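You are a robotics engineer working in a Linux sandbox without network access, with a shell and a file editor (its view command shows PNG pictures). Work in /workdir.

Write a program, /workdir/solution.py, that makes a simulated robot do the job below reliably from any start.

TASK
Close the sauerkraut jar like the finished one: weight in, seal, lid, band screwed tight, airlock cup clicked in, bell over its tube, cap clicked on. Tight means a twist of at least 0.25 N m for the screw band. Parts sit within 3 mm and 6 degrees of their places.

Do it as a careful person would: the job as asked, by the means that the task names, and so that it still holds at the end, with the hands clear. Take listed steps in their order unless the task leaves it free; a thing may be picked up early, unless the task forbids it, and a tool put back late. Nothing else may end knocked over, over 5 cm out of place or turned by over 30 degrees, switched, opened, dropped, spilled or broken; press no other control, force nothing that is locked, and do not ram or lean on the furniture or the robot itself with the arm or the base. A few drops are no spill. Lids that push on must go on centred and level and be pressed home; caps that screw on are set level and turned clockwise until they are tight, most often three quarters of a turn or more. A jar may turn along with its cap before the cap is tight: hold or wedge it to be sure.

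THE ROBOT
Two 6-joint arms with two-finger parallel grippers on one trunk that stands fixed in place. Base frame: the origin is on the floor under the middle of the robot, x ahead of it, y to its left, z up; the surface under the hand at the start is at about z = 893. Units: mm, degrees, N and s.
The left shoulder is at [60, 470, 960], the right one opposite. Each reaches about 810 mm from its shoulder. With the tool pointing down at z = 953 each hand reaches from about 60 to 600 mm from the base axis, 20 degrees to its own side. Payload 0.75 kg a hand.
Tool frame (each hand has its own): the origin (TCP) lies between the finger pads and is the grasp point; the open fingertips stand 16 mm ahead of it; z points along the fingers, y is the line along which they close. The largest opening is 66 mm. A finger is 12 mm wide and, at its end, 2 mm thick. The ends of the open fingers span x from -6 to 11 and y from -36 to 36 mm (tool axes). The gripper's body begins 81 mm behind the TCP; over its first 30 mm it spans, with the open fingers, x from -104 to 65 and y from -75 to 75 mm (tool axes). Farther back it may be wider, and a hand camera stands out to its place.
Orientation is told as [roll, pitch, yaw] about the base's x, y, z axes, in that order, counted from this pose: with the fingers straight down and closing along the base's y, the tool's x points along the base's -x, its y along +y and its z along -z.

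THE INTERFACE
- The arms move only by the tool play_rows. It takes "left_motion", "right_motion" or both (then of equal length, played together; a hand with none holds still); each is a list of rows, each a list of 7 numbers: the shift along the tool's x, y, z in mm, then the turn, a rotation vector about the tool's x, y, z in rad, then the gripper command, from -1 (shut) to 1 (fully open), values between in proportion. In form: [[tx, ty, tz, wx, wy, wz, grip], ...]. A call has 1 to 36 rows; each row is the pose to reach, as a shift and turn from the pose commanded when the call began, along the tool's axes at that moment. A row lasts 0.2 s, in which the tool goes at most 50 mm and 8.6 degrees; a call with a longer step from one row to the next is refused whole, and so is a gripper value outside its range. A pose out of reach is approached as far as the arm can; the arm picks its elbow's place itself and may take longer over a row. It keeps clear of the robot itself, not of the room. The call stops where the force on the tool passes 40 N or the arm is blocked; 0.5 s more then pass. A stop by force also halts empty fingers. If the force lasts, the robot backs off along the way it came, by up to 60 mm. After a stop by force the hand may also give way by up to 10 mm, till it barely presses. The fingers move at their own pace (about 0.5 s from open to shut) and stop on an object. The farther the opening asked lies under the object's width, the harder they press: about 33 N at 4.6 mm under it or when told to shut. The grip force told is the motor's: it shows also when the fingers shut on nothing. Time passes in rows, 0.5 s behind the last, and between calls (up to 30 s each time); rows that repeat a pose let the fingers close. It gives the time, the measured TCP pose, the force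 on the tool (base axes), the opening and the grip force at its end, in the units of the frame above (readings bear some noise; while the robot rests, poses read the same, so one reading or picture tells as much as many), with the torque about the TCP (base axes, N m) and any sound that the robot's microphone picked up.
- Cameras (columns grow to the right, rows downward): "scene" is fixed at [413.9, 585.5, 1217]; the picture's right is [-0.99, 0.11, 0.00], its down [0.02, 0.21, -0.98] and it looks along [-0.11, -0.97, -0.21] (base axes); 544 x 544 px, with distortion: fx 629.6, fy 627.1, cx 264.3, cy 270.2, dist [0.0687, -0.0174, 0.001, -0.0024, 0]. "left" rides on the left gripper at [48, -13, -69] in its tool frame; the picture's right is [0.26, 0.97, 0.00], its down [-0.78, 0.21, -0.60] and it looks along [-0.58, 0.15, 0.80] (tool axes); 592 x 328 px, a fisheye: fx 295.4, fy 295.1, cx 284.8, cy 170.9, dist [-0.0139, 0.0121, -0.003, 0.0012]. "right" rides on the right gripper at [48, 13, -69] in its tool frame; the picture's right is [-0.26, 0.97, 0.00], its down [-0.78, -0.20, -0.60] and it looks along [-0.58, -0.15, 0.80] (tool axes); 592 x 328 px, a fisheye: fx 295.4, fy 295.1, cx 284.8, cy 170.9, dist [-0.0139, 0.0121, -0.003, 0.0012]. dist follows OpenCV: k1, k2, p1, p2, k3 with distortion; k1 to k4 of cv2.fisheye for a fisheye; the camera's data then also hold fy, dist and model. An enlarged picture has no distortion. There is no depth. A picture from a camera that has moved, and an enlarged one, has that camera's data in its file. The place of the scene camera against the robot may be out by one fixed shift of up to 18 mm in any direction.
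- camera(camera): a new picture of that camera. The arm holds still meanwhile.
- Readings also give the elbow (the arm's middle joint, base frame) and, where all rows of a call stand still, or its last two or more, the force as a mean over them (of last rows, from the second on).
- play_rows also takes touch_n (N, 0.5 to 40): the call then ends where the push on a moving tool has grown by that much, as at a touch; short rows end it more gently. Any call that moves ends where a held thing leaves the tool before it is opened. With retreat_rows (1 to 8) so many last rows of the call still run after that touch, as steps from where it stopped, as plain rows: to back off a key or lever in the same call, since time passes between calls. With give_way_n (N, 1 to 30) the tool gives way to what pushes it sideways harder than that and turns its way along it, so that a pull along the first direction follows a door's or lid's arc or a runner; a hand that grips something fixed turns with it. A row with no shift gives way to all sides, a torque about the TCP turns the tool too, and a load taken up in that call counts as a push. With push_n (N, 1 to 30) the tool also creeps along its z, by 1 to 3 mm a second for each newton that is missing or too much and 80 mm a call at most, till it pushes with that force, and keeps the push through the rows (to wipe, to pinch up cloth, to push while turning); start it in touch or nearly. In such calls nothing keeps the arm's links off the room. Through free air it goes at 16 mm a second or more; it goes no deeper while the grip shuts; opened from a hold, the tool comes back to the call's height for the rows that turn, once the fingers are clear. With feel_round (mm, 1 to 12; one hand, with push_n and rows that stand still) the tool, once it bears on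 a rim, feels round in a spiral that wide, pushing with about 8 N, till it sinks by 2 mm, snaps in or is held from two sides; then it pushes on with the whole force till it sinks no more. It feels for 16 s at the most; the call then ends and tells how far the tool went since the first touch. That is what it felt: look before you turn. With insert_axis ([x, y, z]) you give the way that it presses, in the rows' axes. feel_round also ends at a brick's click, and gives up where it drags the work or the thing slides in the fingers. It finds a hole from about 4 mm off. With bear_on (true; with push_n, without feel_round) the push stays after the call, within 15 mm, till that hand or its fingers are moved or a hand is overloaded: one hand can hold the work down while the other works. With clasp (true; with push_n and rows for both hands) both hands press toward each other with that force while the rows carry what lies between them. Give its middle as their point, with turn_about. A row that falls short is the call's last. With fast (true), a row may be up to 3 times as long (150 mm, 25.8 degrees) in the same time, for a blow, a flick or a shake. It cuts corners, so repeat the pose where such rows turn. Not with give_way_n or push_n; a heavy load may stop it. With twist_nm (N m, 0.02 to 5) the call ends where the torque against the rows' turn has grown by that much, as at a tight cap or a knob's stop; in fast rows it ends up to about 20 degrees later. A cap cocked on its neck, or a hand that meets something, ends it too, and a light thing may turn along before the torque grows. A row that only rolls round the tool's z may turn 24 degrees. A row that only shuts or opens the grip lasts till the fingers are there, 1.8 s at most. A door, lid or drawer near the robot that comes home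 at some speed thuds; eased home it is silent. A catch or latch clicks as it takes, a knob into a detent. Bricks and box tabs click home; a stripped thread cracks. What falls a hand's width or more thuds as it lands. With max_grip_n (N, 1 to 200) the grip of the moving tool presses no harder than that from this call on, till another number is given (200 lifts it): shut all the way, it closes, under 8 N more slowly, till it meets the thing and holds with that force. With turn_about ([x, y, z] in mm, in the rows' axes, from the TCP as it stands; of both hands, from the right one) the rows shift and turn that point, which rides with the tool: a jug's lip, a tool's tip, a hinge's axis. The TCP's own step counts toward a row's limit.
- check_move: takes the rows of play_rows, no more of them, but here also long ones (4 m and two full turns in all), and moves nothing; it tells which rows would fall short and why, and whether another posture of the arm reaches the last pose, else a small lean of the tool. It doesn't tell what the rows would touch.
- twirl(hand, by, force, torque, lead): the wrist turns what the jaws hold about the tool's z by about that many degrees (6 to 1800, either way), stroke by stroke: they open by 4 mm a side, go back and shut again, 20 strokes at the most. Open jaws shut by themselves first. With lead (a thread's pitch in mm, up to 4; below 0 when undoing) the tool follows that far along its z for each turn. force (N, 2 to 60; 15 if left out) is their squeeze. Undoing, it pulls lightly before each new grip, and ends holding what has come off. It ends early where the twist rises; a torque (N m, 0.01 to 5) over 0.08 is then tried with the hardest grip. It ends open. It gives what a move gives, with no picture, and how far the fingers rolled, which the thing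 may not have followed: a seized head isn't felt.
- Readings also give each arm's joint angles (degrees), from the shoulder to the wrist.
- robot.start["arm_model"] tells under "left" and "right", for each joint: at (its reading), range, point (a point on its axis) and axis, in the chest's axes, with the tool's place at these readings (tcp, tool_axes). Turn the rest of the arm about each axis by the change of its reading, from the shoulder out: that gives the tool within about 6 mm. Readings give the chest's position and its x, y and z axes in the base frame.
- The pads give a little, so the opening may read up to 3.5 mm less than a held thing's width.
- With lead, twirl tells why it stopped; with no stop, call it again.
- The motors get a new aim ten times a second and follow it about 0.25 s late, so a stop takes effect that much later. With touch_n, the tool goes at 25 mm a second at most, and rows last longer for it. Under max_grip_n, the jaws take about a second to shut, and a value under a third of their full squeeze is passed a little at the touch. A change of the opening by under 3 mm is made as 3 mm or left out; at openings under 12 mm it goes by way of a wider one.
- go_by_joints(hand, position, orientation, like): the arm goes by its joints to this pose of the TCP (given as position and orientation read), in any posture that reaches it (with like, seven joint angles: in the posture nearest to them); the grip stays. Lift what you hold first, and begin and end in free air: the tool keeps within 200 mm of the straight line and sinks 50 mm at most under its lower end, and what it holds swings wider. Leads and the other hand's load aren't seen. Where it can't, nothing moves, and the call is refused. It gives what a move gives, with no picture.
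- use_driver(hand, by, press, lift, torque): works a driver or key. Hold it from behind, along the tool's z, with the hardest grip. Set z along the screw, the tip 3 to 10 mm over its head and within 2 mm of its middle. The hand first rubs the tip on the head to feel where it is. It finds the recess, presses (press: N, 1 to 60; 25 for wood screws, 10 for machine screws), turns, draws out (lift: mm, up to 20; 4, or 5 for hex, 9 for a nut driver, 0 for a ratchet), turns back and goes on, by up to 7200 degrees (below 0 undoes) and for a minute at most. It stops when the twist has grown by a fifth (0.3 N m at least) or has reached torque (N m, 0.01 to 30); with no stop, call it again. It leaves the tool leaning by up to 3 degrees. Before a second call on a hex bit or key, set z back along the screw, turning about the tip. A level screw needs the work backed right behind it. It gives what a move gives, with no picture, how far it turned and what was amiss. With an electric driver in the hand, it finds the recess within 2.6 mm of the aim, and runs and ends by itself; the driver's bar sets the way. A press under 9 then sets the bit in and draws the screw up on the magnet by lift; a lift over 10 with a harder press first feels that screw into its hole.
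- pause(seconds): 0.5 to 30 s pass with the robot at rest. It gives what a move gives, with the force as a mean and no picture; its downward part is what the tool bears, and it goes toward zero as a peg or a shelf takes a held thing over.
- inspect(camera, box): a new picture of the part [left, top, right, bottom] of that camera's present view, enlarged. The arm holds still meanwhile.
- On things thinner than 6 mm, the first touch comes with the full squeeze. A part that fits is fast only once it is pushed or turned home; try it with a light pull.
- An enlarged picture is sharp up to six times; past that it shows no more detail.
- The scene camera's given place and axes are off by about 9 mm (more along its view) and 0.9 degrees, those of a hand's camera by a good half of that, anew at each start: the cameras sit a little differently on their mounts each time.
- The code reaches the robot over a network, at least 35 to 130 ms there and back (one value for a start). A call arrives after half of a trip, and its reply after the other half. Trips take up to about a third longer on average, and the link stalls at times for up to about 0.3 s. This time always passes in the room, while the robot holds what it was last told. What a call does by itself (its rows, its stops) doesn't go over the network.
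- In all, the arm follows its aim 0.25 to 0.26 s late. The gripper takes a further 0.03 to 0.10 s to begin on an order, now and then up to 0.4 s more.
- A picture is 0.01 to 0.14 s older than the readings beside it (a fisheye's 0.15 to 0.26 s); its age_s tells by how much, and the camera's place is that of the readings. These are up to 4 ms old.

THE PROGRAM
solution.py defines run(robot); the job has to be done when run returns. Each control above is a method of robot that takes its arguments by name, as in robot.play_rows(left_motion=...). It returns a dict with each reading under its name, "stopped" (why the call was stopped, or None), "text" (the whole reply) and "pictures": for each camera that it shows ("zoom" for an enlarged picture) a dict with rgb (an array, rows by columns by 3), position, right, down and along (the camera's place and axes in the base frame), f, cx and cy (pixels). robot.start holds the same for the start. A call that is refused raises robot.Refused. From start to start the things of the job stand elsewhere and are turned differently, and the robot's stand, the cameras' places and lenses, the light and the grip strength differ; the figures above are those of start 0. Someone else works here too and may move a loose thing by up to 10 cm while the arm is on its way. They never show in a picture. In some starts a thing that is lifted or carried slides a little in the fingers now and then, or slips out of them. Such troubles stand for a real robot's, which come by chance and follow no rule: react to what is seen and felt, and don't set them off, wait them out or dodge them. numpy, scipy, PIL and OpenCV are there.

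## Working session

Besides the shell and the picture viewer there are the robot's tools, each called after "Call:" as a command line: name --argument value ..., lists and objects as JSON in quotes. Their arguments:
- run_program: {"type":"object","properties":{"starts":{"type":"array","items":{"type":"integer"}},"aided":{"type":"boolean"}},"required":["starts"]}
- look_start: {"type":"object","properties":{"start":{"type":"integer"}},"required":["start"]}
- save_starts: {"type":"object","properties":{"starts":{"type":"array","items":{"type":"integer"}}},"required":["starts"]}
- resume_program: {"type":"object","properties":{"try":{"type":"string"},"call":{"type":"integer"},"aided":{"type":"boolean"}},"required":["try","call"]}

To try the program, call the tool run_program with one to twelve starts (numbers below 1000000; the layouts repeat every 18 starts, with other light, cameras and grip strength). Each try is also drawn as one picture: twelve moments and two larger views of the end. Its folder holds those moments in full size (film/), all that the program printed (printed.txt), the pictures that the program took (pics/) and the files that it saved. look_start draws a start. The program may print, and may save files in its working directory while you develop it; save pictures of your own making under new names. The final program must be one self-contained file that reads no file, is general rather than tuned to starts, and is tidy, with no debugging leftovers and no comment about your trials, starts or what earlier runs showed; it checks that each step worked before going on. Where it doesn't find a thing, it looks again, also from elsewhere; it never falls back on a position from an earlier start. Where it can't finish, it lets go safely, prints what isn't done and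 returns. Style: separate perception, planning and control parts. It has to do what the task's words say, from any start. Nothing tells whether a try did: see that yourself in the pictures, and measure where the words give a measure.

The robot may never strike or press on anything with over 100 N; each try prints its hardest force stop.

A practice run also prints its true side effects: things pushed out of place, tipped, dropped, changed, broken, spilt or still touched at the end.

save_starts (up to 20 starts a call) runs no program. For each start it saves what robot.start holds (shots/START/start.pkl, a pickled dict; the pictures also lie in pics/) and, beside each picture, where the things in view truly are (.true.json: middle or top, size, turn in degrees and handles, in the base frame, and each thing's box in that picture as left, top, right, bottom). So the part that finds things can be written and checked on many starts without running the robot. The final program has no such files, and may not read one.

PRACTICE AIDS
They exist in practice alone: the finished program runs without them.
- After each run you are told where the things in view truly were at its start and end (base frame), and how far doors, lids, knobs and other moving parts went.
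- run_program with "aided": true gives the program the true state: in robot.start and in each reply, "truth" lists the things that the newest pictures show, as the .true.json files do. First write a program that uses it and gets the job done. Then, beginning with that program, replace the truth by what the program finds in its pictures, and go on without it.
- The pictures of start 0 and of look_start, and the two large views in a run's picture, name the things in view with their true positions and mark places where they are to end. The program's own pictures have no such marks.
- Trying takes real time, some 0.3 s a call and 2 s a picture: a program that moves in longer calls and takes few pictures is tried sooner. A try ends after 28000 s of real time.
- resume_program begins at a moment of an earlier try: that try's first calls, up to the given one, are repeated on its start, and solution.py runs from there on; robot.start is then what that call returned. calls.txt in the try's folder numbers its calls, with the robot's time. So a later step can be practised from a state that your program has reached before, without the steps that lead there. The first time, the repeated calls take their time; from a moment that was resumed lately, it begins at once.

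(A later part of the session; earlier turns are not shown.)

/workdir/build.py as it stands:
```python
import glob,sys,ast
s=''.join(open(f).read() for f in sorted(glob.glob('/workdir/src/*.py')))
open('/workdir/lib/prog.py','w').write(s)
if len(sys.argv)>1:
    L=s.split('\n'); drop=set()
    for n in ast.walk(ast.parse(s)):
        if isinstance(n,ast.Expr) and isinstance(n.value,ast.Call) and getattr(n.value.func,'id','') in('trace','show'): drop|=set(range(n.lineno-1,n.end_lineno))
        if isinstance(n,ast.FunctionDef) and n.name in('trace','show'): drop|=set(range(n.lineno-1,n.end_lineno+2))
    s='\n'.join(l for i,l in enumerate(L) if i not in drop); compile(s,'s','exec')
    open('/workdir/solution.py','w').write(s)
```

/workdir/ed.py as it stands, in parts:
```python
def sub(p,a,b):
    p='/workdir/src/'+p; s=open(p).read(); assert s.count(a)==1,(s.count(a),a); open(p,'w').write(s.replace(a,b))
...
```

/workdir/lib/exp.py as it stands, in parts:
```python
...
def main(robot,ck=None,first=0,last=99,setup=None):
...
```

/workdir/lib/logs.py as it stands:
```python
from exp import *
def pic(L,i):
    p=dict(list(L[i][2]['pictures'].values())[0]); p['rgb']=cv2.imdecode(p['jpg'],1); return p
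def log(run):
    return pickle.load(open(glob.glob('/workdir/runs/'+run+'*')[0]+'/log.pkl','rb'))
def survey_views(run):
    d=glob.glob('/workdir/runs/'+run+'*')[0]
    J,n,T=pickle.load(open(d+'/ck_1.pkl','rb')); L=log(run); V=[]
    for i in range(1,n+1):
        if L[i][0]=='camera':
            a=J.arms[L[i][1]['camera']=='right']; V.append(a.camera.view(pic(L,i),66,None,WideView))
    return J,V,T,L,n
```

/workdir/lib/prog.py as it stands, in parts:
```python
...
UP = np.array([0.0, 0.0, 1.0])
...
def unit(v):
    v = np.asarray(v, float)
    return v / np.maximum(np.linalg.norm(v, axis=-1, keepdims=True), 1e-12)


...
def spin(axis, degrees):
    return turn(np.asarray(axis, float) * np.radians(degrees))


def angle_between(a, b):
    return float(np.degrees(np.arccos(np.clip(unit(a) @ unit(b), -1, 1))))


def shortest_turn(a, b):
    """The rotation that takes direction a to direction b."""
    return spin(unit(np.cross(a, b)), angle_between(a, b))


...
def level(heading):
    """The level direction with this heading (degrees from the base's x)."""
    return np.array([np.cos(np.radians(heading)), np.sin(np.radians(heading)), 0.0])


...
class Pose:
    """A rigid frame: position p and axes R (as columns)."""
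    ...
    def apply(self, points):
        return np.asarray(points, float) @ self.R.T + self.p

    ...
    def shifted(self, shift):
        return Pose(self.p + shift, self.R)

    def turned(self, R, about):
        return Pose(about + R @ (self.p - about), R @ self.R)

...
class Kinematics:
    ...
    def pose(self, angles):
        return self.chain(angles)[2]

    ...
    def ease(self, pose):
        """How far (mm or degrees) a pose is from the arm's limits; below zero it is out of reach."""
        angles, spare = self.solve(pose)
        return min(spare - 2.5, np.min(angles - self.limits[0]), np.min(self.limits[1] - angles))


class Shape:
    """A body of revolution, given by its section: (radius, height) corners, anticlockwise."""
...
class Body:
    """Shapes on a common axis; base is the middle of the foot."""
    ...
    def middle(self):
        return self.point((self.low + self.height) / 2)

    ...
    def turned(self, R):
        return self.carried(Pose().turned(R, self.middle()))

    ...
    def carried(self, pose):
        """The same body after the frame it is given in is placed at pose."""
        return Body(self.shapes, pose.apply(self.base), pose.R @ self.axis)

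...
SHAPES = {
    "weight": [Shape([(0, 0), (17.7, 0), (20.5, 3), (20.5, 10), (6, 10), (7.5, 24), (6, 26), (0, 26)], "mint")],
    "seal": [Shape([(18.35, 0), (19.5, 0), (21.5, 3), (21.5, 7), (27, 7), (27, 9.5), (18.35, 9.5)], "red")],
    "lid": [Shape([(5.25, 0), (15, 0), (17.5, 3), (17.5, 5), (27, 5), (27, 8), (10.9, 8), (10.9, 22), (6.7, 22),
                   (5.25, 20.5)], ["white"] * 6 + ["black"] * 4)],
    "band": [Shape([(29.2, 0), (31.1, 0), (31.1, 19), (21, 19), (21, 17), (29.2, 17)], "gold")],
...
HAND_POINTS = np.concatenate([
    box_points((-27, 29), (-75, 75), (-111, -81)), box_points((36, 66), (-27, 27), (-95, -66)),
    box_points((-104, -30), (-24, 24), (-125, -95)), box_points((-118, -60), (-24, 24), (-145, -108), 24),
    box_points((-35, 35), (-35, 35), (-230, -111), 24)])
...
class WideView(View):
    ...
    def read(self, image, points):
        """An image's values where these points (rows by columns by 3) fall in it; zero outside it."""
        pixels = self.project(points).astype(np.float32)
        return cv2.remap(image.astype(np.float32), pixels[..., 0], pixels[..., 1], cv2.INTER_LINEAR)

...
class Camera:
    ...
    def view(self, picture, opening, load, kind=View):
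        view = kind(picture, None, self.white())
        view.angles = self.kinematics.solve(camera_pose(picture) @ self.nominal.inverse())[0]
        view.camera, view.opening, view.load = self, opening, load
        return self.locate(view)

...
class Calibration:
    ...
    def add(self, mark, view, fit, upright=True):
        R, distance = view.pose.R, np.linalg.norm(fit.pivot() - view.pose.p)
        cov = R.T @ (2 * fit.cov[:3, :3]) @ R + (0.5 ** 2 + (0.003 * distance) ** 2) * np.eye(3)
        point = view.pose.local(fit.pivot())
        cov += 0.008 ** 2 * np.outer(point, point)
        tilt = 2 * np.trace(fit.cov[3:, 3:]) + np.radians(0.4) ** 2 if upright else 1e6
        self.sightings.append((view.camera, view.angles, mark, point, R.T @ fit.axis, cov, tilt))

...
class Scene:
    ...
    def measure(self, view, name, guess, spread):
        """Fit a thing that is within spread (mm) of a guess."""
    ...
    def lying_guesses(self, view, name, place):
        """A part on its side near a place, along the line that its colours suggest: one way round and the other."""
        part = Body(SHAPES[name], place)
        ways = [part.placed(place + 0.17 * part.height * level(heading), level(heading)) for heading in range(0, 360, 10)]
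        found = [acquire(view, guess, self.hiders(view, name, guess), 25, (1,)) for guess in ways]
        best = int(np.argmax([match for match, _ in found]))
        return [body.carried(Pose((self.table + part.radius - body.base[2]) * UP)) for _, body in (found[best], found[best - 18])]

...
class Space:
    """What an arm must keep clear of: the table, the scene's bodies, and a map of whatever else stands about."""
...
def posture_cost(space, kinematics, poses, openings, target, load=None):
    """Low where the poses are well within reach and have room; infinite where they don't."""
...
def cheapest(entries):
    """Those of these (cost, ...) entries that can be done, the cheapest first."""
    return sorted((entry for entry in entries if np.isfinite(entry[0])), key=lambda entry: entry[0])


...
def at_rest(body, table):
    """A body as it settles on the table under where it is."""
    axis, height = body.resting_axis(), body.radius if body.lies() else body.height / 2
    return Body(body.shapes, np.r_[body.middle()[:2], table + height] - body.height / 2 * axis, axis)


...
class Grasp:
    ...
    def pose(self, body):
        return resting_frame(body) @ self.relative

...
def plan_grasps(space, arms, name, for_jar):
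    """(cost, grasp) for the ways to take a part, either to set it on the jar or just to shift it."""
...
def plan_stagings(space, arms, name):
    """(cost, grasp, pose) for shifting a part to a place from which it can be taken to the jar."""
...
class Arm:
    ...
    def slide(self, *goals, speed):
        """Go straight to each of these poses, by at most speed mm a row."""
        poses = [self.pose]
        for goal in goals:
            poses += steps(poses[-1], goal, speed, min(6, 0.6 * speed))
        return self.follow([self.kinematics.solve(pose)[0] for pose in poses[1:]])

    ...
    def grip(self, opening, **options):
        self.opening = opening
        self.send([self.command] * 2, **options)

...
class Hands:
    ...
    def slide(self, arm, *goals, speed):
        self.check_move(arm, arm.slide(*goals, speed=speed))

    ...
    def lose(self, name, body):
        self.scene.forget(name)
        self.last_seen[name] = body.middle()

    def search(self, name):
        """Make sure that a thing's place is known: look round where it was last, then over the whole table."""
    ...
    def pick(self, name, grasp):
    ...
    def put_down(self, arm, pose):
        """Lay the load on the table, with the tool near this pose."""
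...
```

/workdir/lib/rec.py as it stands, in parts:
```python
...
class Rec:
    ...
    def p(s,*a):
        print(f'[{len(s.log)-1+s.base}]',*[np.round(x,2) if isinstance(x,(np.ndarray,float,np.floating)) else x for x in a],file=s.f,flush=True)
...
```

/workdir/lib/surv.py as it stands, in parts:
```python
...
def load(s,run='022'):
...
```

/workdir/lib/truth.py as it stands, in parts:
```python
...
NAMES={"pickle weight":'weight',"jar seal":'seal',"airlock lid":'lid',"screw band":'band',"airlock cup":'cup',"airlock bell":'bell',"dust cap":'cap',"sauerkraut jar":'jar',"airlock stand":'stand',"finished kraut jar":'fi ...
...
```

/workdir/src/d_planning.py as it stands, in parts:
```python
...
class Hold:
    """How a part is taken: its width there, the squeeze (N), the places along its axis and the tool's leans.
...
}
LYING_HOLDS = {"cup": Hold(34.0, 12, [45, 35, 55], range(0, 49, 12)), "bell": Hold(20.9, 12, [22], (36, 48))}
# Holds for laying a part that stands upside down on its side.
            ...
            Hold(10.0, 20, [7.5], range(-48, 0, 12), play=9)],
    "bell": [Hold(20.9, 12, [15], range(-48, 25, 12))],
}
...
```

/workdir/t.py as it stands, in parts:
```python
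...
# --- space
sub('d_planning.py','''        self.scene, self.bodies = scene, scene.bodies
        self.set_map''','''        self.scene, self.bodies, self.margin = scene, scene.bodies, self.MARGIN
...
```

Call:
resume_program --try "058_start83" --call 346 --aided true

```text
start 83: the program ran to its end; ended at 693 s after 88 calls; force stops 0; side effects: none; picture: runs/059_start83/film.png
truly, at the start (base frame, mm): sauerkraut jar middle [437.0, 88.0, 955.0], turned -8.0 degrees; pickle weight middle [341.0, 231.0, 906.0], turned 122.0 degrees; jar seal middle [364.0, -12.0, 898.0], turned -28.0 degrees; airlock lid middle [329.0, 134.0, 904.0], turned -137.0 degrees; airlock bell middle [348.0, -117.0, 908.0], turned 21.0 degrees; screw band middle [453.0, 215.0, 902.0], turned 162.0 degrees; airlock cup middle [542.0, 168.0, 910.0], turned 97.0 degrees; dust cap middle [448.0, 5.0, 899.0], turned -176.0 degrees; waffle iron lid middle [470.0, -248.0, 982.0], turned to -0.0 degrees (shut 0.0, open 100.0); waffle iron dial middle [528.0, -162.0, 929.0], turned to 0.0 degrees (shut 0.0, open 90.0); waffle iron middle [470.0, -265.0, 929.0], turned -180.0 degrees; airlock stand middle [532.0, 210.0, 903.0], turned -180.0 degrees; finished kraut jar middle [620.0, 70.0, 992.0], turned -135.0 degrees; batter jug middle [634.0, -59.0, 943.0], turned 110.0 degrees
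truly, at the end (base frame, mm): sauerkraut jar middle [423.0, 110.0, 955.0], turned -13.0 degrees; pickle weight middle [424.0, 110.0, 996.0], turned 112.0 degrees; airlock lid middle [424.0, 111.0, 1026.0], turned -135.0 degrees; airlock bell middle [348.0, -117.0, 908.0], turned 21.0 degrees; screw band middle [423.0, 110.0, 1016.0], turned -36.0 degrees; airlock cup middle [424.0, 111.0, 1055.0], turned 113.0 degrees; dust cap middle [448.0, 5.0, 899.0], turned -176.0 degrees; waffle iron lid middle [470.0, -248.0, 982.0], turned to -0.0 degrees (shut 0.0, open 100.0); waffle iron middle [470.0, -265.0, 929.0], turned -180.0 degrees; airlock stand middle [532.0, 210.0, 903.0], turned 180.0 degrees
truly, parts that move: waffle iron lid turns from 0 (shut) to 100 (open) degrees: -0 at the start, -0 to -0 on the way, -0 at the end; waffle iron dial turns from 0 (shut) to 90 (open) degrees: 0 at the start, 0 to 0 on the way, 0 at the end; top baking drawer slides from 0 (shut) to 392 (open) mm: 0 at the start, 0 to 0 on the way, 0 at the end; vacuum pump knob slides from 0 (shut) to 26 (open) mm: -0 at the start, -0 to -0 on the way, -0 at the end; vacuum canister lid turns from 0 (shut) to 102 (open) degrees: -0 at the start, -0 to -0 on the way, -0 at the end; vacuum release button slides from 0 (shut) to 3 (open) mm: -0 at the start, -0 to -0 on the way, -0 at the end; coffee mill crank turns from 0 (shut) to 360 (open) degrees: -0 at the start, -0 to -0 on the way, -0 at the end; second baking drawer slides from 0 (shut) to 392 (open) mm: 0 at the start, 0 to 0 on the way, 0 at the end
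undone []
```

```bash
cd /workdir && cut -c1-150 runs/059*/out.txt | head -60
```

```text
[303] restore gap left (286.42940425978657, 49.56434799544906)
[304] restore gap right (544.5144891986984, 87.80511732300315)
[312] examine left cup [407.5  232.5  909.52] [406.08 234.49 956.65] [ 0. -0. -1.] 0.98 0.73 88
[312] staging cup 27.99 [] left 42.0 [439.99 219.57 916.41]
[315] aim cup [-0.49  0.11  1.14] tilt 0.11 sup 0.9 0.74 136 [0.11 0.23 0.13]
[317] aim cup [-0.59 -0.04  0.76] tilt 0.18 sup 0.93 0.79 154 [0.08 0.15 0.08]
[324] grip 0.28 32.5 10.9
[326] load cup [0.23 0.37 0.05] turned 0.21 sup 0.93 0.74 120 w 32.5
[328] load cup [0.02 0.02 0.01] turned 0.09 sup 0.89 0.72 121 w 32.5
[335] aim cup [-0.56  1.34  0.11] tilt 0.1 sup 0.95 0.7 133 [0.12 0.09 0.26]
[335] grasp cup 9.05 left 16.0
[338] aim cup [ 0.18 -0.22  0.1 ] tilt 0.24 sup 0.95 0.75 166 [0.07 0.05 0.23]
[340] aim cup [-0.33 -0.16 -0.04] tilt 0.15 sup 0.96 0.76 200 [0.05 0.04 0.16]
[347] grip 0.56 33.3 11.9
[349] load cup [0.49 0.07 0.21] turned 0.34 sup 0.92 0.71 161 w 33.3
[351] aim jar [-0.88  1.41 -1.2 ] tilt 2.47 sup 0.52 0.6 112 [0.06 0.21 0.29]
[353] load cup [-0.03 -0.03 -0.01] turned 0.07 sup 0.94 0.72 161 w 33.0
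[355] aim jar [-0.63 -0.76 -0.79] tilt 2.69 sup 0.57 0.56 133 [0.06 0.14 0.22]
[359] lined up cup [-0.32 -0.22 -0.18]
[360] load cup [-0.05 -0.01 -0.04] turned 0.28 sup 0.81 0.66 160 w 33.0
[362] load cup [0.06 0.02 0.04] turned 0.24 sup 0.77 0.64 160 w 33.0
[362] lowered cup 131.15 [-0.27  0.73  0.73] 0.37
[367] seat cup [0.93 0.44 2.14] 0.13 0.85 0.64 136
[367] pressing left 15.0
[370] aim jar [ 0.84 -0.77  0.77] tilt 0.73 sup 0.98 0.43 191 [0.08 0.05 0.13]
[372] aim jar [0.03 0.2  0.08] tilt 0.65 sup 0.9 0.44 259 [0.07 0.04 0.11]
[382] press cup 4 [-0.2   1.45 -1.54] [6.4, -5.2, 5.4] None
[383] press cup 8 [-0.97  1.53 -1.73] [3.5, -3.5, 7.5] None
[384] press cup 12 [-1.32  2.07 -1.9 ] [0.2, 0.1, 9.2] None
[385] press cup 16 [-1.24  2.09 -2.18] [-3.5, 2.5, 10.2] None
[386] EVENT play_rows ['heard: snap'] None
[386] press cup 20 [-1.45  2.49 -2.79] [5.7, -4.0, 19.2] None
[389] CHECKPOINT 6 389
[389] TIME 689.0 535.4 wall 127.28 cpu 13.83 table 892.72
[389]   ERR jar [-1.76  2.44  0.31] [0. 0. 1.] tilt 0
[389]   TRUE cup [1. 1.] z [130. 195.] tilt 0 yaw 113.0
[390] UNDONE []
[390] TIME 692.9 535.4 wall 129.16 cpu 13.87 table 892.72
[390]   ERR jar [-1.76  2.44  0.31] [0. 0. 1.] tilt 0
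[390]   TRUE weight [1. 0.] z [ 90. 116.] tilt 0 yaw 112.0
[390]   TRUE seal [0. 0.] z [118. 127.] tilt 0 yaw -12.0
[390]   TRUE lid [1. 1.] z [122. 144.] tilt 0 yaw -135.0
[390]   TRUE band [0. 0.] z [113. 132.] tilt 0 yaw -36.0
[390]   TRUE cup [1. 1.] z [130. 195.] tilt 0 yaw 113.0
```

```bash
cd /workdir && grep CHECKPOINT runs/058_start94/out.txt runs/058_start89/out.txt runs/058_start74/out.txt| grep " 6 "; cat > lib/drop.py <<'E'
from exp import *
def dropper(name,by,rise=0):
    def setup(R,J):
        g=plan_grasps(J.space,J.arms,name,True)[0][1]; a=g.arm; J.pick(name,g)
        hinge=unit(a.pose.R[:,1]*(1,1,0)); mid=a.load.carried(a.pose).middle()
        opts=[a.pose.turned(spin(hinge,s*by),mid).shifted(rise*UP) for s in (1,-1)]
        opts=[p for p in opts if a.kinematics.ease(p)>0 and p.apply(HAND_POINTS)[:,2].min()>J.scene.table+10]
        a.slide(max(opts,key=a.kinematics.ease),speed=10)
        b=a.load.carried(a.pose); a.load=None; a.grip(66,max_grip_n=200); a.slide(a.pose.shifted(40*UP),speed=10)
        J.lose(name,b); J.scene.fallen.add(name)
        t=R.truth.get({v:k for k,v in NAMES.items()}[name]); R.p('DROPPED',t['centre'],t['tilt'],t['yaw'])
    return setup
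E
cat > solution.py <<'E'
import sys
sys.path.insert(0,'/workdir/lib')
from drop import *
def run(robot): main(robot,'058_start94/ck_6.pkl',6,7,dropper('bell',50))
E
```

```text
runs/058_start94/out.txt:[371] CHECKPOINT 6 371
runs/058_start89/out.txt:[401] CHECKPOINT 6 401
runs/058_start74/out.txt:[376] CHECKPOINT 6 376
```

Call:
resume_program --try "058_start94" --call 371 --aided true

```text
start 94: the program ran to its end; ended at 622 s after 17 calls; force stops 0; side effects: pk bell is still touched; picture: runs/060_start94/film.png
truly, at the start (base frame, mm): sauerkraut jar middle [442.0, 103.0, 955.0], turned -153.0 degrees; pickle weight middle [331.0, 58.0, 906.0], turned -137.0 degrees; jar seal middle [337.0, 182.0, 898.0], turned 14.0 degrees; airlock lid middle [380.0, -105.0, 904.0], turned -93.0 degrees; airlock bell middle [375.0, -8.0, 908.0], turned -175.0 degrees; screw band middle [455.0, 211.0, 902.0], turned -173.0 degrees; airlock cup middle [555.0, 175.0, 910.0], turned 110.0 degrees; dust cap middle [490.0, 8.0, 899.0], turned 25.0 degrees; waffle iron lid middle [470.0, -248.0, 982.0], turned to -0.0 degrees (shut 0.0, open 100.0); airlock stand middle [532.0, 210.0, 903.0], turned -180.0 degrees; waffle iron middle [470.0, -265.0, 929.0], turned -180.0 degrees; finished kraut jar middle [620.0, 70.0, 992.0], turned -135.0 degrees; vacuum pump knob middle [700.0, -340.0, 1099.0], slid to -0.0 (shut 0.0, open 26.0); vacuum canister lid middle [700.0, -333.0, 1042.0], turned to -0.0 degrees (shut 0.0, open 102.0); waffle iron dial middle [528.0, -162.0, 929.0], turned to 0.0 degrees (shut 0.0, open 90.0)
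truly, at the end (base frame, mm): sauerkraut jar middle [396.0, 101.0, 955.0], turned -160.0 degrees; pickle weight middle [397.0, 102.0, 996.0], turned -137.0 degrees; jar seal middle [397.0, 101.0, 1016.0], turned -26.0 degrees; airlock lid middle [396.0, 102.0, 1026.0], turned -88.0 degrees; airlock bell middle [374.0, -7.0, 924.0], turned -175.0 degrees; screw band middle [396.0, 101.0, 1016.0], turned -89.0 degrees; airlock cup middle [396.0, 102.0, 1055.0], turned 83.0 degrees; dust cap middle [490.0, 8.0, 899.0], turned 25.0 degrees; finished kraut jar middle [620.0, 70.0, 992.0], turned -135.0 degrees; waffle iron lid middle [470.0, -248.0, 982.0], turned to -0.0 degrees (shut 0.0, open 100.0); top baking drawer middle [540.0, 56.0, 743.0], slid to 0.0 (shut 0.0, open 392.0); batter jug middle [634.0, -59.0, 943.0], turned 110.0 degrees; airlock stand middle [532.0, 211.0, 903.0], turned -180.0 degrees; waffle iron middle [470.0, -265.0, 929.0], turned -180.0 degrees; second baking drawer middle [540.0, 56.0, 563.0], slid to 0.0 (shut 0.0, open 392.0); bean measure middle [809.0, -60.0, 923.0], turned 0.0 degrees
truly, parts that move: waffle iron lid turns from 0 (shut) to 100 (open) degrees: -0 at the start, -0 to -0 on the way, -0 at the end; vacuum pump knob slides from 0 (shut) to 26 (open) mm: -0 at the start, -0 to -0 on the way, -0 at the end; vacuum canister lid turns from 0 (shut) to 102 (open) degrees: -0 at the start, -0 to -0 on the way, -0 at the end; waffle iron dial turns from 0 (shut) to 90 (open) degrees: 0 at the start, 0 to 0 on the way, 0 at the end; top baking drawer slides from 0 (shut) to 392 (open) mm: 0 at the start, 0 to 0 on the way, 0 at the end; vacuum release button slides from 0 (shut) to 3 (open) mm: -0 at the start, -0 to -0 on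 the way, -0 at the end; coffee mill crank turns from 0 (shut) to 360 (open) degrees: -0 at the start, -0 to -0 on the way, -0 at the end; second baking drawer slides from 0 (shut) to 392 (open) mm: 0 at the start, 0 to 0 on the way, 0 at the end
Traceback (most recent call last):
  File "/workdir/lib/exp.py", line 59, in main
    if setup: setup(R,J)
              ~~~~~^^^^^
  File "/workdir/lib/drop.py", line 8, in setup
    a.slide(max(opts,key=a.kinematics.ease),speed=10)
            ~~~^^^^^^^^^^^^^^^^^^^^^^^^^^^^
ValueError: max() iterable argument is empty
```

```bash
cd /workdir && cut -c1-150 runs/060*/out.txt | grep -v TRUE | head -50
```

```text
[372] restore gap left (0.2001910095922771, 0.0003044562089784093)
[373] restore gap right (0.6065964634882111, 0.2430341301654854)
[376] aim bell [ 1.07  0.27 -0.62] tilt 0.52 sup 0.93 0.94 133 [0.34 0.06 0.28]
[378] aim bell [ 0.44  0.48 -0.19] tilt 0.36 sup 0.81 0.84 176 [0.19 0.04 0.14]
[386] grip 0.68 20.5 9.8
[388] load bell [-0.84 -0.11 -1.49] turned 0.3 sup 0.97 0.93 111 w 20.5
[388] Traceback (most recent call last):
  File "/workdir/lib/exp.py", line 59, in main
    if setup: setup(R,J)
              ~~~~~^^^^^
  File "/workdir/lib/drop.py", line 8, in setup
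    a.slide(max(opts,key=a.kinematics.ease),speed=10)
            ~~~^^^^^^^^^^^^^^^^^^^^^^^^^^^^
ValueError: max() iterable argument is empty
```

```bash
cd /workdir && sed -i "s/dropper('bell',50)/dropper('bell',42,15)/" solution.py && sed -i 's/for s in (1,-1)\]/for s in (1,-1,0.85,-0.85)]/; s/a.slide(max(opts,key=a.kinematics.ease),speed=10)/a.slide(opts[0],speed=10)/' lib/drop.py
```

```text
(no output)
```

Call:
resume_program --try "058_start94" --call 371 --aided true

```text
start 94: the program ran to its end; ended at 735 s after 71 calls; force stops 0; side effects: none; picture: runs/061_start94/film.png
truly, at the start (base frame, mm): sauerkraut jar middle [442.0, 103.0, 955.0], turned -153.0 degrees; pickle weight middle [331.0, 58.0, 906.0], turned -137.0 degrees; jar seal middle [337.0, 182.0, 898.0], turned 14.0 degrees; airlock lid middle [380.0, -105.0, 904.0], turned -93.0 degrees; airlock bell middle [375.0, -8.0, 908.0], turned -175.0 degrees; screw band middle [455.0, 211.0, 902.0], turned -173.0 degrees; airlock cup middle [555.0, 175.0, 910.0], turned 110.0 degrees; dust cap middle [490.0, 8.0, 899.0], turned 25.0 degrees; waffle iron lid middle [470.0, -248.0, 982.0], turned to -0.0 degrees (shut 0.0, open 100.0); airlock stand middle [532.0, 210.0, 903.0], turned -180.0 degrees; waffle iron middle [470.0, -265.0, 929.0], turned -180.0 degrees; finished kraut jar middle [620.0, 70.0, 992.0], turned -135.0 degrees; vacuum pump knob middle [700.0, -340.0, 1099.0], slid to -0.0 (shut 0.0, open 26.0); vacuum canister lid middle [700.0, -333.0, 1042.0], turned to -0.0 degrees (shut 0.0, open 102.0); waffle iron dial middle [528.0, -162.0, 929.0], turned to 0.0 degrees (shut 0.0, open 90.0)
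truly, at the end (base frame, mm): sauerkraut jar middle [396.0, 101.0, 955.0], turned -160.0 degrees; pickle weight middle [397.0, 102.0, 996.0], turned -137.0 degrees; airlock lid middle [396.0, 102.0, 1026.0], turned -88.0 degrees; airlock bell middle [396.0, 102.0, 1061.0], turned -92.0 degrees; screw band middle [396.0, 101.0, 1016.0], turned -89.0 degrees; airlock cup middle [396.0, 102.0, 1055.0], turned 83.0 degrees; dust cap middle [490.0, 8.0, 899.0], turned 25.0 degrees; waffle iron lid middle [470.0, -248.0, 982.0], turned to -0.0 degrees (shut 0.0, open 100.0); waffle iron middle [470.0, -265.0, 929.0], turned -180.0 degrees; airlock stand middle [532.0, 211.0, 903.0], turned -180.0 degrees
truly, parts that move: waffle iron lid turns from 0 (shut) to 100 (open) degrees: -0 at the start, -0 to -0 on the way, -0 at the end; vacuum pump knob slides from 0 (shut) to 26 (open) mm: -0 at the start, -0 to -0 on the way, -0 at the end; vacuum canister lid turns from 0 (shut) to 102 (open) degrees: -0 at the start, -0 to -0 on the way, -0 at the end; waffle iron dial turns from 0 (shut) to 90 (open) degrees: 0 at the start, 0 to 0 on the way, 0 at the end; top baking drawer slides from 0 (shut) to 392 (open) mm: 0 at the start, 0 to 0 on the way, 0 at the end; second baking drawer slides from 0 (shut) to 392 (open) mm: 0 at the start, 0 to 0 on the way, 0 at the end; vacuum release button slides from 0 (shut) to 3 (open) mm: -0 at the start, -0 to -0 on the way, -0 at the end
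undone []
```

```bash
cd /workdir && cut -c1-150 runs/061*/out.txt | grep -v "TRUE [^b]" | sed -n 7,50p
```

```text
[394] DROPPED [373.0, 48.0, 903.0] 89 81.0
[402] examine right bell [377.5   47.5  910.07] [394.3   46.52 903.06] [-0.97  0.23 -0.  ] 0.78 0.79 81
[402] PRINT bell over the tube: there is no way to take the bell
[408] examine right bell [377.5   47.5  910.06] [394.56  46.63 903.06] [-0.97  0.23 -0.  ] 0.77 0.79 80
[408] staging bell 56.42 44.98 left 48.5 [440.57 205.09 913.  ]
[408] grasp bell 44.98 left 48.5
[412] aim bell [-0.16 -1.11 -0.03] tilt 1.4 sup 0.73 0.77 173 [0.31 0.05 0.1 ]
[414] aim bell [ 0.42 -0.17  0.11] tilt 1.26 sup 0.81 0.87 173 [0.2  0.03 0.05]
[423] grip 0.51 19.8 9.3
[425] load bell [0.35 0.23 0.11] turned 1.33 sup 0.75 0.85 111 w 19.8
[428] aim jar [-0.92  0.6  -0.52] tilt 0.19 sup 0.41 0.53 128 [0.04 0.03 0.21]
[430] load bell [ 0.04 -0.06  0.04] turned 0.29 sup 0.85 0.92 110 w 19.8
[432] aim jar [ 0.62 -0.54  1.55] tilt 1.13 sup 0.88 0.66 86 [0.1  0.04 0.76]
[433] lined up bell [-0.09 -0.03 -0.55]
[434] load bell [-0.02  0.03 -0.02] turned 0.19 sup 0.88 0.93 111 w 19.8
[437] load bell [0.53 0.46 0.36] turned 3.72 sup 0.92 0.86 151 w 19.8
[437] lowered bell 180.3 [-1.01 -1.01  0.29] 3.53
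[441] seat bell [-0.36 -0.01 -0.79] 0.27 0.97 0.98 173
[441] CHECKPOINT 7 441
[441] TIME 729.5 678.0 wall 113.88 cpu 15.1 table 892.82
[441]   ERR jar [4.65 2.06 0.42] [0. 0. 1.] tilt 0
[441]   TRUE bell [0. 1.] z [153. 184.] tilt 0 yaw -92.0
[442] UNDONE []
[442] TIME 735.1 678.0 wall 116.58 cpu 15.16 table 892.82
[442]   ERR jar [4.65 2.06 0.42] [0. 0. 1.] tilt 0
[442]   TRUE band [0. 0.] z [113. 132.] tilt 0 yaw -89.0
[442]   TRUE bell [0. 1.] z [153. 184.] tilt 0 yaw -92.0
```

```bash
cd /workdir && cat > t_fall.py <<'E'
import sys; sys.path.insert(0,'/workdir/lib')
from logs import *
name,mode=sys.argv[1:3]; rng=np.random.default_rng(1); out=[]
for run in ('058_start94','058_start89','058_start74','058_start65'):
    J=pickle.load(open('/workdir/runs/%s/ck_%d.pkl'%(run,6 if name=='bell' else 5),'rb'))[0]; J.scene.fallen=set()
    home=J.bodies[name].middle(); jar=J.bodies['jar'].base
    spots,room=J.space.spots(34 if name=='cup' and mode=='lie' else 22,(name,))
    for n in range(6):
        aim=home+(jar-home)*rng.uniform(0,.7)+rng.normal(0,30,3); p=spots[np.argmin(np.linalg.norm((spots-aim)[:,:2],axis=1))]
        h=rng.uniform(0,360); b=at_rest(Body(SHAPES[name],p,level(h) if mode=='lie' else -UP),J.scene.table); J.bodies[name]=b
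        t=time.time(); res=[]
        for m in (Space.MARGIN,Space.MARGIN-3):
            J.space.margin=m
            g=plan_grasps(J.space,J.arms,name,True); s=plan_stagings(J.space,J.arms,name) if not g or g[0][0]>32 else []
            res.append('%s/%s'%('%.0f'%g[0][0] if g else '-','%.0f'%s[0][0] if s else '-'))
            if g or s: break
        out.append(' '.join(res)+('' if g or s else ' (shift %d at %s h%.0f)'%(len(plan_grasps(J.space,J.arms,name,False)),p[:2].round(),h)))
print(name,mode,' | '.join(out))
E
python3 build.py; (time python3 t_fall.py bell lie) 2>&1 | grep -v "^$\|user\|sys" & (python3 t_fall.py bell inv; python3 t_fall.py cup inv); wait
```

```text
bell lie -/- -/- (shift 1 at [412.  42.] h112) | -/- -/- (shift 8 at [372.  42.] h10) | -/- -/- (shift 1 at [412.  32.] h109) | -/- -/- (shift 3 at [392.  22.] h94) | -/- -/- (shift 0 at [352.  72.] h346) | -/52 | -/27 | -/9 | -/5 | -/9 | -/6 | 2/- | -/- -/- (shift 0 at [362. 122.] h301) | -/30 | 3/- | -/- -/70 | -/- -/- (shift 0 at [362. 122.] h299) | 32/48 | -/47 | 39/12 | -/13 | -/15 | -/17 | 6/-
real	0m34.141s
bell inv -/- -/103 | -/- -/- (shift 8 at [372.  42.] h10) | -/40 | -/- -/73 | -/56 | -/28 | -/90 | -/25 | -/25 | -/63 | -/64 | -/66 | -/- -/68 | -/24 | -/- -/68 | -/24 | -/- -/68 | -/26 | -/25 | -/22 | -/21 | -/38 | -/25 | -/39
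cup inv -/31 | -/32 | -/32 | -/30 | -/30 | -/33 | -/28 | -/33 | -/34 | -/35 | -/33 | -/34 | -/27 | -/27 | -/27 | -/26 | -/27 | -/27 | -/21 | -/24 | -/27 | -/23 | -/24 | -/22
```

```bash
cd /workdir && python3 - <<'E'
from ed import *
sub('d_planning.py','Hold(20.9, 12, [22], (36, 48))}','Hold(20.9, 12, [24], range(12, 49, 12), play=10)}')
sub('d_planning.py','[Hold(20.9, 12, [15], range(-48, 25, 12))]','[Hold(20.9, 12, [15, 7, 24], range(-48, 49, 24), play=8)]')
E
python3 build.py; (time python3 t_fall.py bell lie) 2>&1 | grep -v "^$\|user\|sys" & (python3 t_fall.py bell inv); wait
```

```text
bell lie -/38 | -/- -/74 | -/50 | -/94 | -/- -/59 | -/35 | -/32 | -/8 | 14/- | -/8 | 8/- | 2/- | -/- -/64 | -/24 | 3/- | -/55 | -/- -/64 | 25/- | -/48 | 3/- | 3/- | 7/- | 5/- | 3/-
real	0m41.922s
bell inv -/- -/84 | -/37 | -/39 | -/- -/72 | -/49 | -/26 | -/21 | -/20 | -/28 | -/20 | -/20 | -/21 | -/57 | -/24 | -/57 | -/24 | -/57 | -/26 | -/25 | -/21 | -/20 | -/25 | -/25 | -/25
```

```bash
cd /workdir && cat >> lib/drop.py <<'E'
def inverter(name,by,rise):
    def setup(R,J):
        dropper(name,by,rise)(R,J); J.search(name); b=J.bodies[name]; J.space.margin=1
        gs=[g for c,g in plan_grasps(J.space,J.arms,name,False) if angle_between(g.pose(b).R[:,2],b.axis)<50]
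        g=gs[0]; a=g.arm; J.pick(name,g); J.space.margin=Space.MARGIN
        spots,room=J.space.spots(40,(name,)); best=[]
        for p in spots[np.argsort(np.linalg.norm(spots-b.base,axis=1))[:40:5]]:
          for h in range(0,360,20):
            ax=spin(UP,h)@shortest_turn(a.pose.R@a.load.axis,-UP)@a.pose.R
            P=Pose(np.r_[p[:2],J.scene.table+b.height+.5]-ax@a.load.base,ax)
            best.append((posture_cost(J.space,a.kinematics,[P,P.shifted(20*UP)],30,(name,)),P))
        J.put_down(a,cheapest(best)[0][1]); J.lose(name,J.bodies[name])
        t=R.truth.get({v:k for k,v in NAMES.items()}[name]); R.p('INVERTED',t['centre'],t['tilt'],t['yaw'])
    return setup
E
cat > solution.py <<'E'
import sys
sys.path.insert(0,'/workdir/lib')
from drop import *
def run(robot): main(robot,'058_start74/ck_6.pkl',6,7,inverter('bell',42,15))
E
```

```text
(no output)
```

Call:
resume_program --try "058_start74" --call 376 --aided true

```text
start 74: the program ran to its end; ended at 969 s after 212 calls; force stops 0; side effects: none; picture: runs/062_start74/film.png
truly, at the start (base frame, mm): sauerkraut jar middle [474.0, 123.0, 955.0], turned -103.0 degrees; pickle weight middle [414.0, 32.0, 906.0], turned 76.0 degrees; jar seal middle [445.0, -48.0, 898.0], turned -55.0 degrees; airlock lid middle [629.0, -13.0, 904.0], turned 102.0 degrees; airlock bell middle [347.0, 107.0, 908.0], turned 0.0 degrees; screw band middle [370.0, 182.0, 902.0], turned -134.0 degrees; airlock cup middle [578.0, 337.0, 910.0], turned -103.0 degrees; dust cap middle [499.0, 21.0, 899.0], turned -137.0 degrees; airlock stand middle [440.0, 242.0, 903.0], turned -135.0 degrees; finished kraut jar middle [601.0, 205.0, 992.0], turned -90.0 degrees
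truly, at the end (base frame, mm): sauerkraut jar middle [412.0, 100.0, 955.0], turned -107.0 degrees; pickle weight middle [410.0, 100.0, 996.0], turned 36.0 degrees; airlock lid middle [411.0, 99.0, 1026.0], turned 79.0 degrees; airlock bell middle [525.0, 285.0, 908.0], turned -14.0 degrees; screw band middle [412.0, 100.0, 1016.0], turned 9.0 degrees; airlock cup middle [411.0, 99.0, 1055.0], turned 96.0 degrees; dust cap middle [499.0, 21.0, 899.0], turned -137.0 degrees; airlock stand middle [440.0, 242.0, 903.0], turned -135.0 degrees
truly, parts that move: waffle iron lid turns from 0 (shut) to 100 (open) degrees: -0 at the start, -0 to -0 on the way, -0 at the end; top baking drawer slides from 0 (shut) to 392 (open) mm: 0 at the start, 0 to 0 on the way, 0 at the end; vacuum pump knob slides from 0 (shut) to 26 (open) mm: -0 at the start, -0 to -0 on the way, -0 at the end; vacuum canister lid turns from 0 (shut) to 102 (open) degrees: -0 at the start, -0 to -0 on the way, -0 at the end; second baking drawer slides from 0 (shut) to 392 (open) mm: 0 at the start, 0 to 0 on the way, 0 at the end; waffle iron dial turns from 0 (shut) to 90 (open) degrees: 0 at the start, 0 to 0 on the way, 0 at the end
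undone ['bell over the tube', 'cap clicked on']
```

```bash
cd /workdir && cut -c1-130 runs/062*/out.txt | grep -v "TRUE [^b]\|aim jar\|TIME\|ERR" | sed -n 7,50p
```

```text
[394] DROPPED [354.0, 105.0, 903.0] 89 -83.0
[402] examine left bell [347.5  112.5  909.37] [333.08 111.87 901.68] [1.   0.07 0.01] 0.93 0.92 83
[405] aim bell [ 2.5  -1.68  0.75] tilt 1.34 sup 0.92 0.63 149 [0.34 0.06 0.1 ]
[407] aim bell [ 1.72 -0.43  0.54] tilt 1.25 sup 0.81 0.58 173 [0.19 0.04 0.06]
[413] grip 0.34 19.1 10.0
[415] load bell [0.55 0.19 0.01] turned 1.44 sup 0.68 0.5 111 w 19.1
[417] load bell [-0.07 -0.03 -0.03] turned 0.16 sup 0.68 0.51 108 w 19.1
[422] INVERTED [355.0, 137.0, 908.0] 180 -76.0
[430] examine left bell [352.5  142.5  909.37] [356.26 142.7  890.23] [-0.08 -0.    1.  ] 0.8 0.73 87
[430] grasp bell 12.3 left 42.0
[433] aim bell [-0.54 -0.79 -0.55] tilt 0.05 sup 0.01 0.01 130 [4.24 0.77 2.5 ]
[434] aim bell [ -0.77 -16.63   0.14] tilt 0.12 sup 0.06 0.06 79 [6.7  1.35 3.06]
[435] presence bell 0.15
[435] PRINT bell over the tube: the bell is not where it was
[443] examine left bell [307.5  182.5  909.34] [308.73 182.59 894.1 ] [-0.04 -0.02  1.  ] 0.81 0.74 88
[443] grasp bell 6.36 left 24.0
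[446] aim bell [ 0.66 -0.61  1.19] tilt 3.6 sup 0.8 0.76 141 [0.31 0.31 0.44]
[448] aim bell [-0.85  0.52  1.12] tilt 2.99 sup 0.62 0.62 176 [0.21 0.21 0.28]
[454] grip 0.42 19.9 10.3
[456] load bell [-0.52 -1.06  0.32] turned 3.34 sup 0.74 0.72 111 w 19.9
[460] load bell [ 0.23 -0.07 -0.01] turned 0.79 sup 0.7 0.66 114 w 19.9
[468] lined up bell [-2.03  2.28 -0.21]
[469] load bell [0.04 0.01 0.01] turned 0.15 sup 0.74 0.69 113 w 19.9
[474] load bell [ 0.59 -0.09 -0.79] turned 5.93 sup 0.53 0.56 109 w 19.1
[474] lowered bell 174.3 [-2.61  1.92  7.9 ] 4.67
[475] PRINT bell over the tube: the bell did not go straight down
[479] load bell [-0.23  0.08  0.02] turned 0.81 sup 0.69 0.67 106 w 19.1
[487] lined up bell [-0.08  0.2  -0.56]
[488] load bell [ 0.   -0.01 -0.  ] turned 0.04 sup 0.73 0.72 105 w 19.1
[493] load bell [-0.25 -0.04  0.03] turned 0.89 sup 0.58 0.6 105 w 19.1
[493] lowered bell 175.3 [ 2.37 -1.66  5.81] 1.73
[494] PRINT bell over the tube: the bell did not go straight down
[498] load bell [-0.02  0.03  0.01] turned 0.15 sup 0.73 0.7 106 w 19.1
[501] lined up bell [-0.38 -0.07 -0.59]
[502] load bell [-0.02  0.    0.  ] turned 0.07 sup 0.78 0.74 106 w 19.1
[507] load bell [ 0.03 -0.03  0.01] turned 0.13 sup 0.51 0.53 106 w 19.1
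[507] lowered bell 175.3 [-1.35  0.67  5.69] 1.13
[508] PRINT bell over the tube: the bell did not go straight down
[512] load bell [-0.12  0.02  0.  ] turned 0.38 sup 0.75 0.71 105 w 19.1
[517] lined up bell [-0.18 -0.28  0.45]
[518] load bell [-0.06  0.02 -0.01] turned 0.16 sup 0.74 0.71 105 w 19.1
[523] load bell [ 0.67  0.   -0.41] turned 4.23 sup 0.6 0.63 107 w 19.1
[523] lowered bell 175.3 [ 1.81 -2.39  5.74] 2.82
[524] PRINT bell over the tube: the bell did not go straight down
```

```bash
cd /workdir && python3 - <<'E'
import cv2,numpy as np,glob
ims=[cv2.resize(cv2.imread(glob.glob('runs/062_start74/ov/%d_*'%k)[0]),(500,500)) for k in (407,430,448)]
cv2.imwrite('/tmp/t.png',np.hstack(ims))
E
```

```text
(no output)
```

View /tmp/t.png

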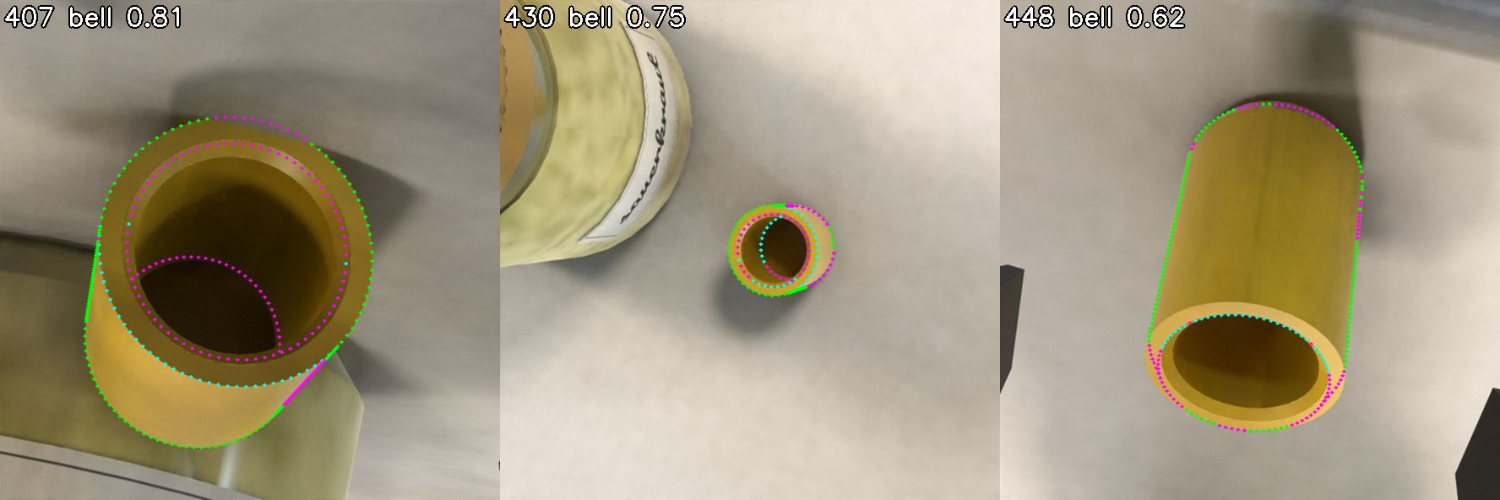

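```bash
cd /workdir && cat > /tmp/a.py <<'E'
import sys; sys.path.insert(0,'/workdir/lib')
from logs import *
def views(run,ck,items):
    L=log(run); J=pickle.load(open('/workdir/runs/'+ck,'rb'))[0]; out=open(glob.glob('/workdir/runs/'+run+'*')[0]+'/out.txt').read(); base=int(out[1:4])-1
    R=[]
    for k,place in items:
        e=L[k-base]; a=J.arms[e[1]['camera']=='right']; R.append((k,a.camera.view(pic(L,k-base),66,None),np.array(place)))
    J.scene.fallen={'bell'}; J.bodies.pop('bell')
    return J,R
J,V=views('062','058_start74/ck_6.pkl',[(402,(347.5,112.5,909)),(430,(352.5,142.5,909)),(443,(307.5,182.5,909)),(446,(308,182.5,909)),(448,(308,182.5,909))])
J2,V2=views('061','058_start94/ck_6.pkl',[(376,(375,-8,909)),(378,(375,-8,909)),(402,(377.5,47.5,910)),(408,(377.5,47.5,910))])
for inner in ([(0,29),(8.4,29),(8.4,0)],[(0,29),(7.5,29),(7.5,1.2),(8.7,0)],[(0,29),(7.3,29),(7.3,1.4),(8.7,0)],[(0,29),(7.6,29),(7.6,1.5),(8.9,0)],[(0,29),(7.5,16),(7.5,1.2),(8.7,0)]):
    S=SHAPES['bell']=[Shape([(10.45,0),(10.45,28),(9,31),(0,31)]+inner,'yellow')]; print(inner)
    for JJ,VV in ((J,V),(J2,V2)):
      sc=JJ.scene
      for k,v,p in VV:
        st=Body(S,(*p[:2],sc.table)); gs=[st,*sc.lying_guesses(v,'bell',p),st.turned(spin(level(0),180))]
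        print('  ',k,' '.join('%.2f'%sc.measure(v,'bell',g,18).score for g in gs),end=' |')
      print()
E
python3 /tmp/a.py
```

```text
[(0, 29), (8.4, 29), (8.4, 0)]
   402 0.41 0.74 0.92 0.37 |   430 0.75 0.22 0.23 0.65 |   443 0.74 0.20 0.18 0.63 |   446 0.74 0.48 0.37 0.81 |   448 0.62 0.34 0.41 0.76 |
   376 0.98 0.38 0.35 0.57 |   378 0.91 0.37 0.37 0.47 |   402 0.28 0.70 0.78 0.30 |   408 0.31 0.69 0.78 0.29 |
[(0, 29), (7.5, 29), (7.5, 1.2), (8.7, 0)]
   402 0.41 0.74 0.91 0.32 |   430 0.75 0.25 0.23 0.87 |   443 0.74 0.22 0.18 0.87 |   446 0.74 0.48 0.34 0.88 |   448 0.62 0.29 0.41 0.84 |
   376 0.98 0.38 0.31 0.48 |   378 0.91 0.37 0.31 0.43 |   402 0.28 0.69 0.78 0.31 |   408 0.31 0.68 0.78 0.29 |
[(0, 29), (7.3, 29), (7.3, 1.4), (8.7, 0)]
   402 0.41 0.74 0.91 0.34 |   430 0.75 0.24 0.23 0.72 |   443 0.74 0.21 0.18 0.74 |   446 0.74 0.48 0.34 0.86 |   448 0.62 0.29 0.41 0.86 |
   376 0.98 0.38 0.31 0.47 |   378 0.91 0.37 0.32 0.43 |   402 0.28 0.69 0.78 0.31 |   408 0.31 0.68 0.78 0.29 |
[(0, 29), (7.6, 29), (7.6, 1.5), (8.9, 0)]
   402 0.41 0.74 0.88 0.32 |   430 0.75 0.26 0.23 0.85 |   443 0.74 0.23 0.18 0.89 |   446 0.74 0.48 0.35 0.81 |   448 0.62 0.30 0.41 0.74 |
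   376 0.98 0.38 0.32 0.49 |   378 0.91 0.37 0.30 0.43 |   402 0.28 0.69 0.78 0.30 |   408 0.31 0.67 0.78 0.28 |
[(0, 29), (7.5, 16), (7.5, 1.2), (8.7, 0)]
   402 0.41 0.74 0.91 0.36 |   430 0.75 0.25 0.23 0.90 |   443 0.74 0.22 0.18 0.90 |   446 0.74 0.48 0.34 0.88 |   448 0.62 0.29 0.41 0.84 |
   376 0.98 0.38 0.31 0.48 |   378 0.91 0.37 0.31 0.43 |   402 0.28 0.69 0.78 0.28 |   408 0.31 0.68 0.78 0.27 |
```

```bash
cd /workdir && ls && cat solution.py | head -20 && grep -n "8.4" src/b_models.py && wc -l src/*
```

```text
build.py
carry.py
dev.sh
dg.py
dimfit.py
dims.json
ed.py
err.pkl
fits.pkl
g.py
good_047.py
lg.py
lib
lineup.py
mont.py
pics
rel.py
runs
shots
slides.py
solution.py
src
src_ctx11
src_ctx12a
src_ctx3
src_ctx5
src_ctx6
src_ctx7
src_ctx8
src_ctx9
st.py
start0
t.py
t2.py
t3.py
t4.py
t5.py
t_b4.py
t_bell.py
t_bell2.py
t_bell3.py
t_blob.py
t_cand.py
t_cap.py
t_capfit.py
t_capfit2.py
t_capfit3.py
t_cup.py
t_dim.py
t_end.py
t_fall.py
t_find.py
t_map.py
t_plan.py
t_slip.py
t_tilt.py
t_v.py
tab.py
timing.py
tt.py
unused.py
v
import sys
sys.path.insert(0,'/workdir/lib')
from drop import *
def run(robot): main(robot,'058_start74/ck_6.pkl',6,7,inverter('bell',42,15))
13:    "bell": [Shape([(8.4, 0), (10.45, 0), (10.45, 28), (9, 31), (0, 31), (0, 29), (8.4, 29)], "yellow")],
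   325 src/a_geometry.py
    97 src/b_models.py
   718 src/c_perception.py
   589 src/d_planning.py
   220 src/e_control.py
   598 src/f_task.py
  2547 total
```

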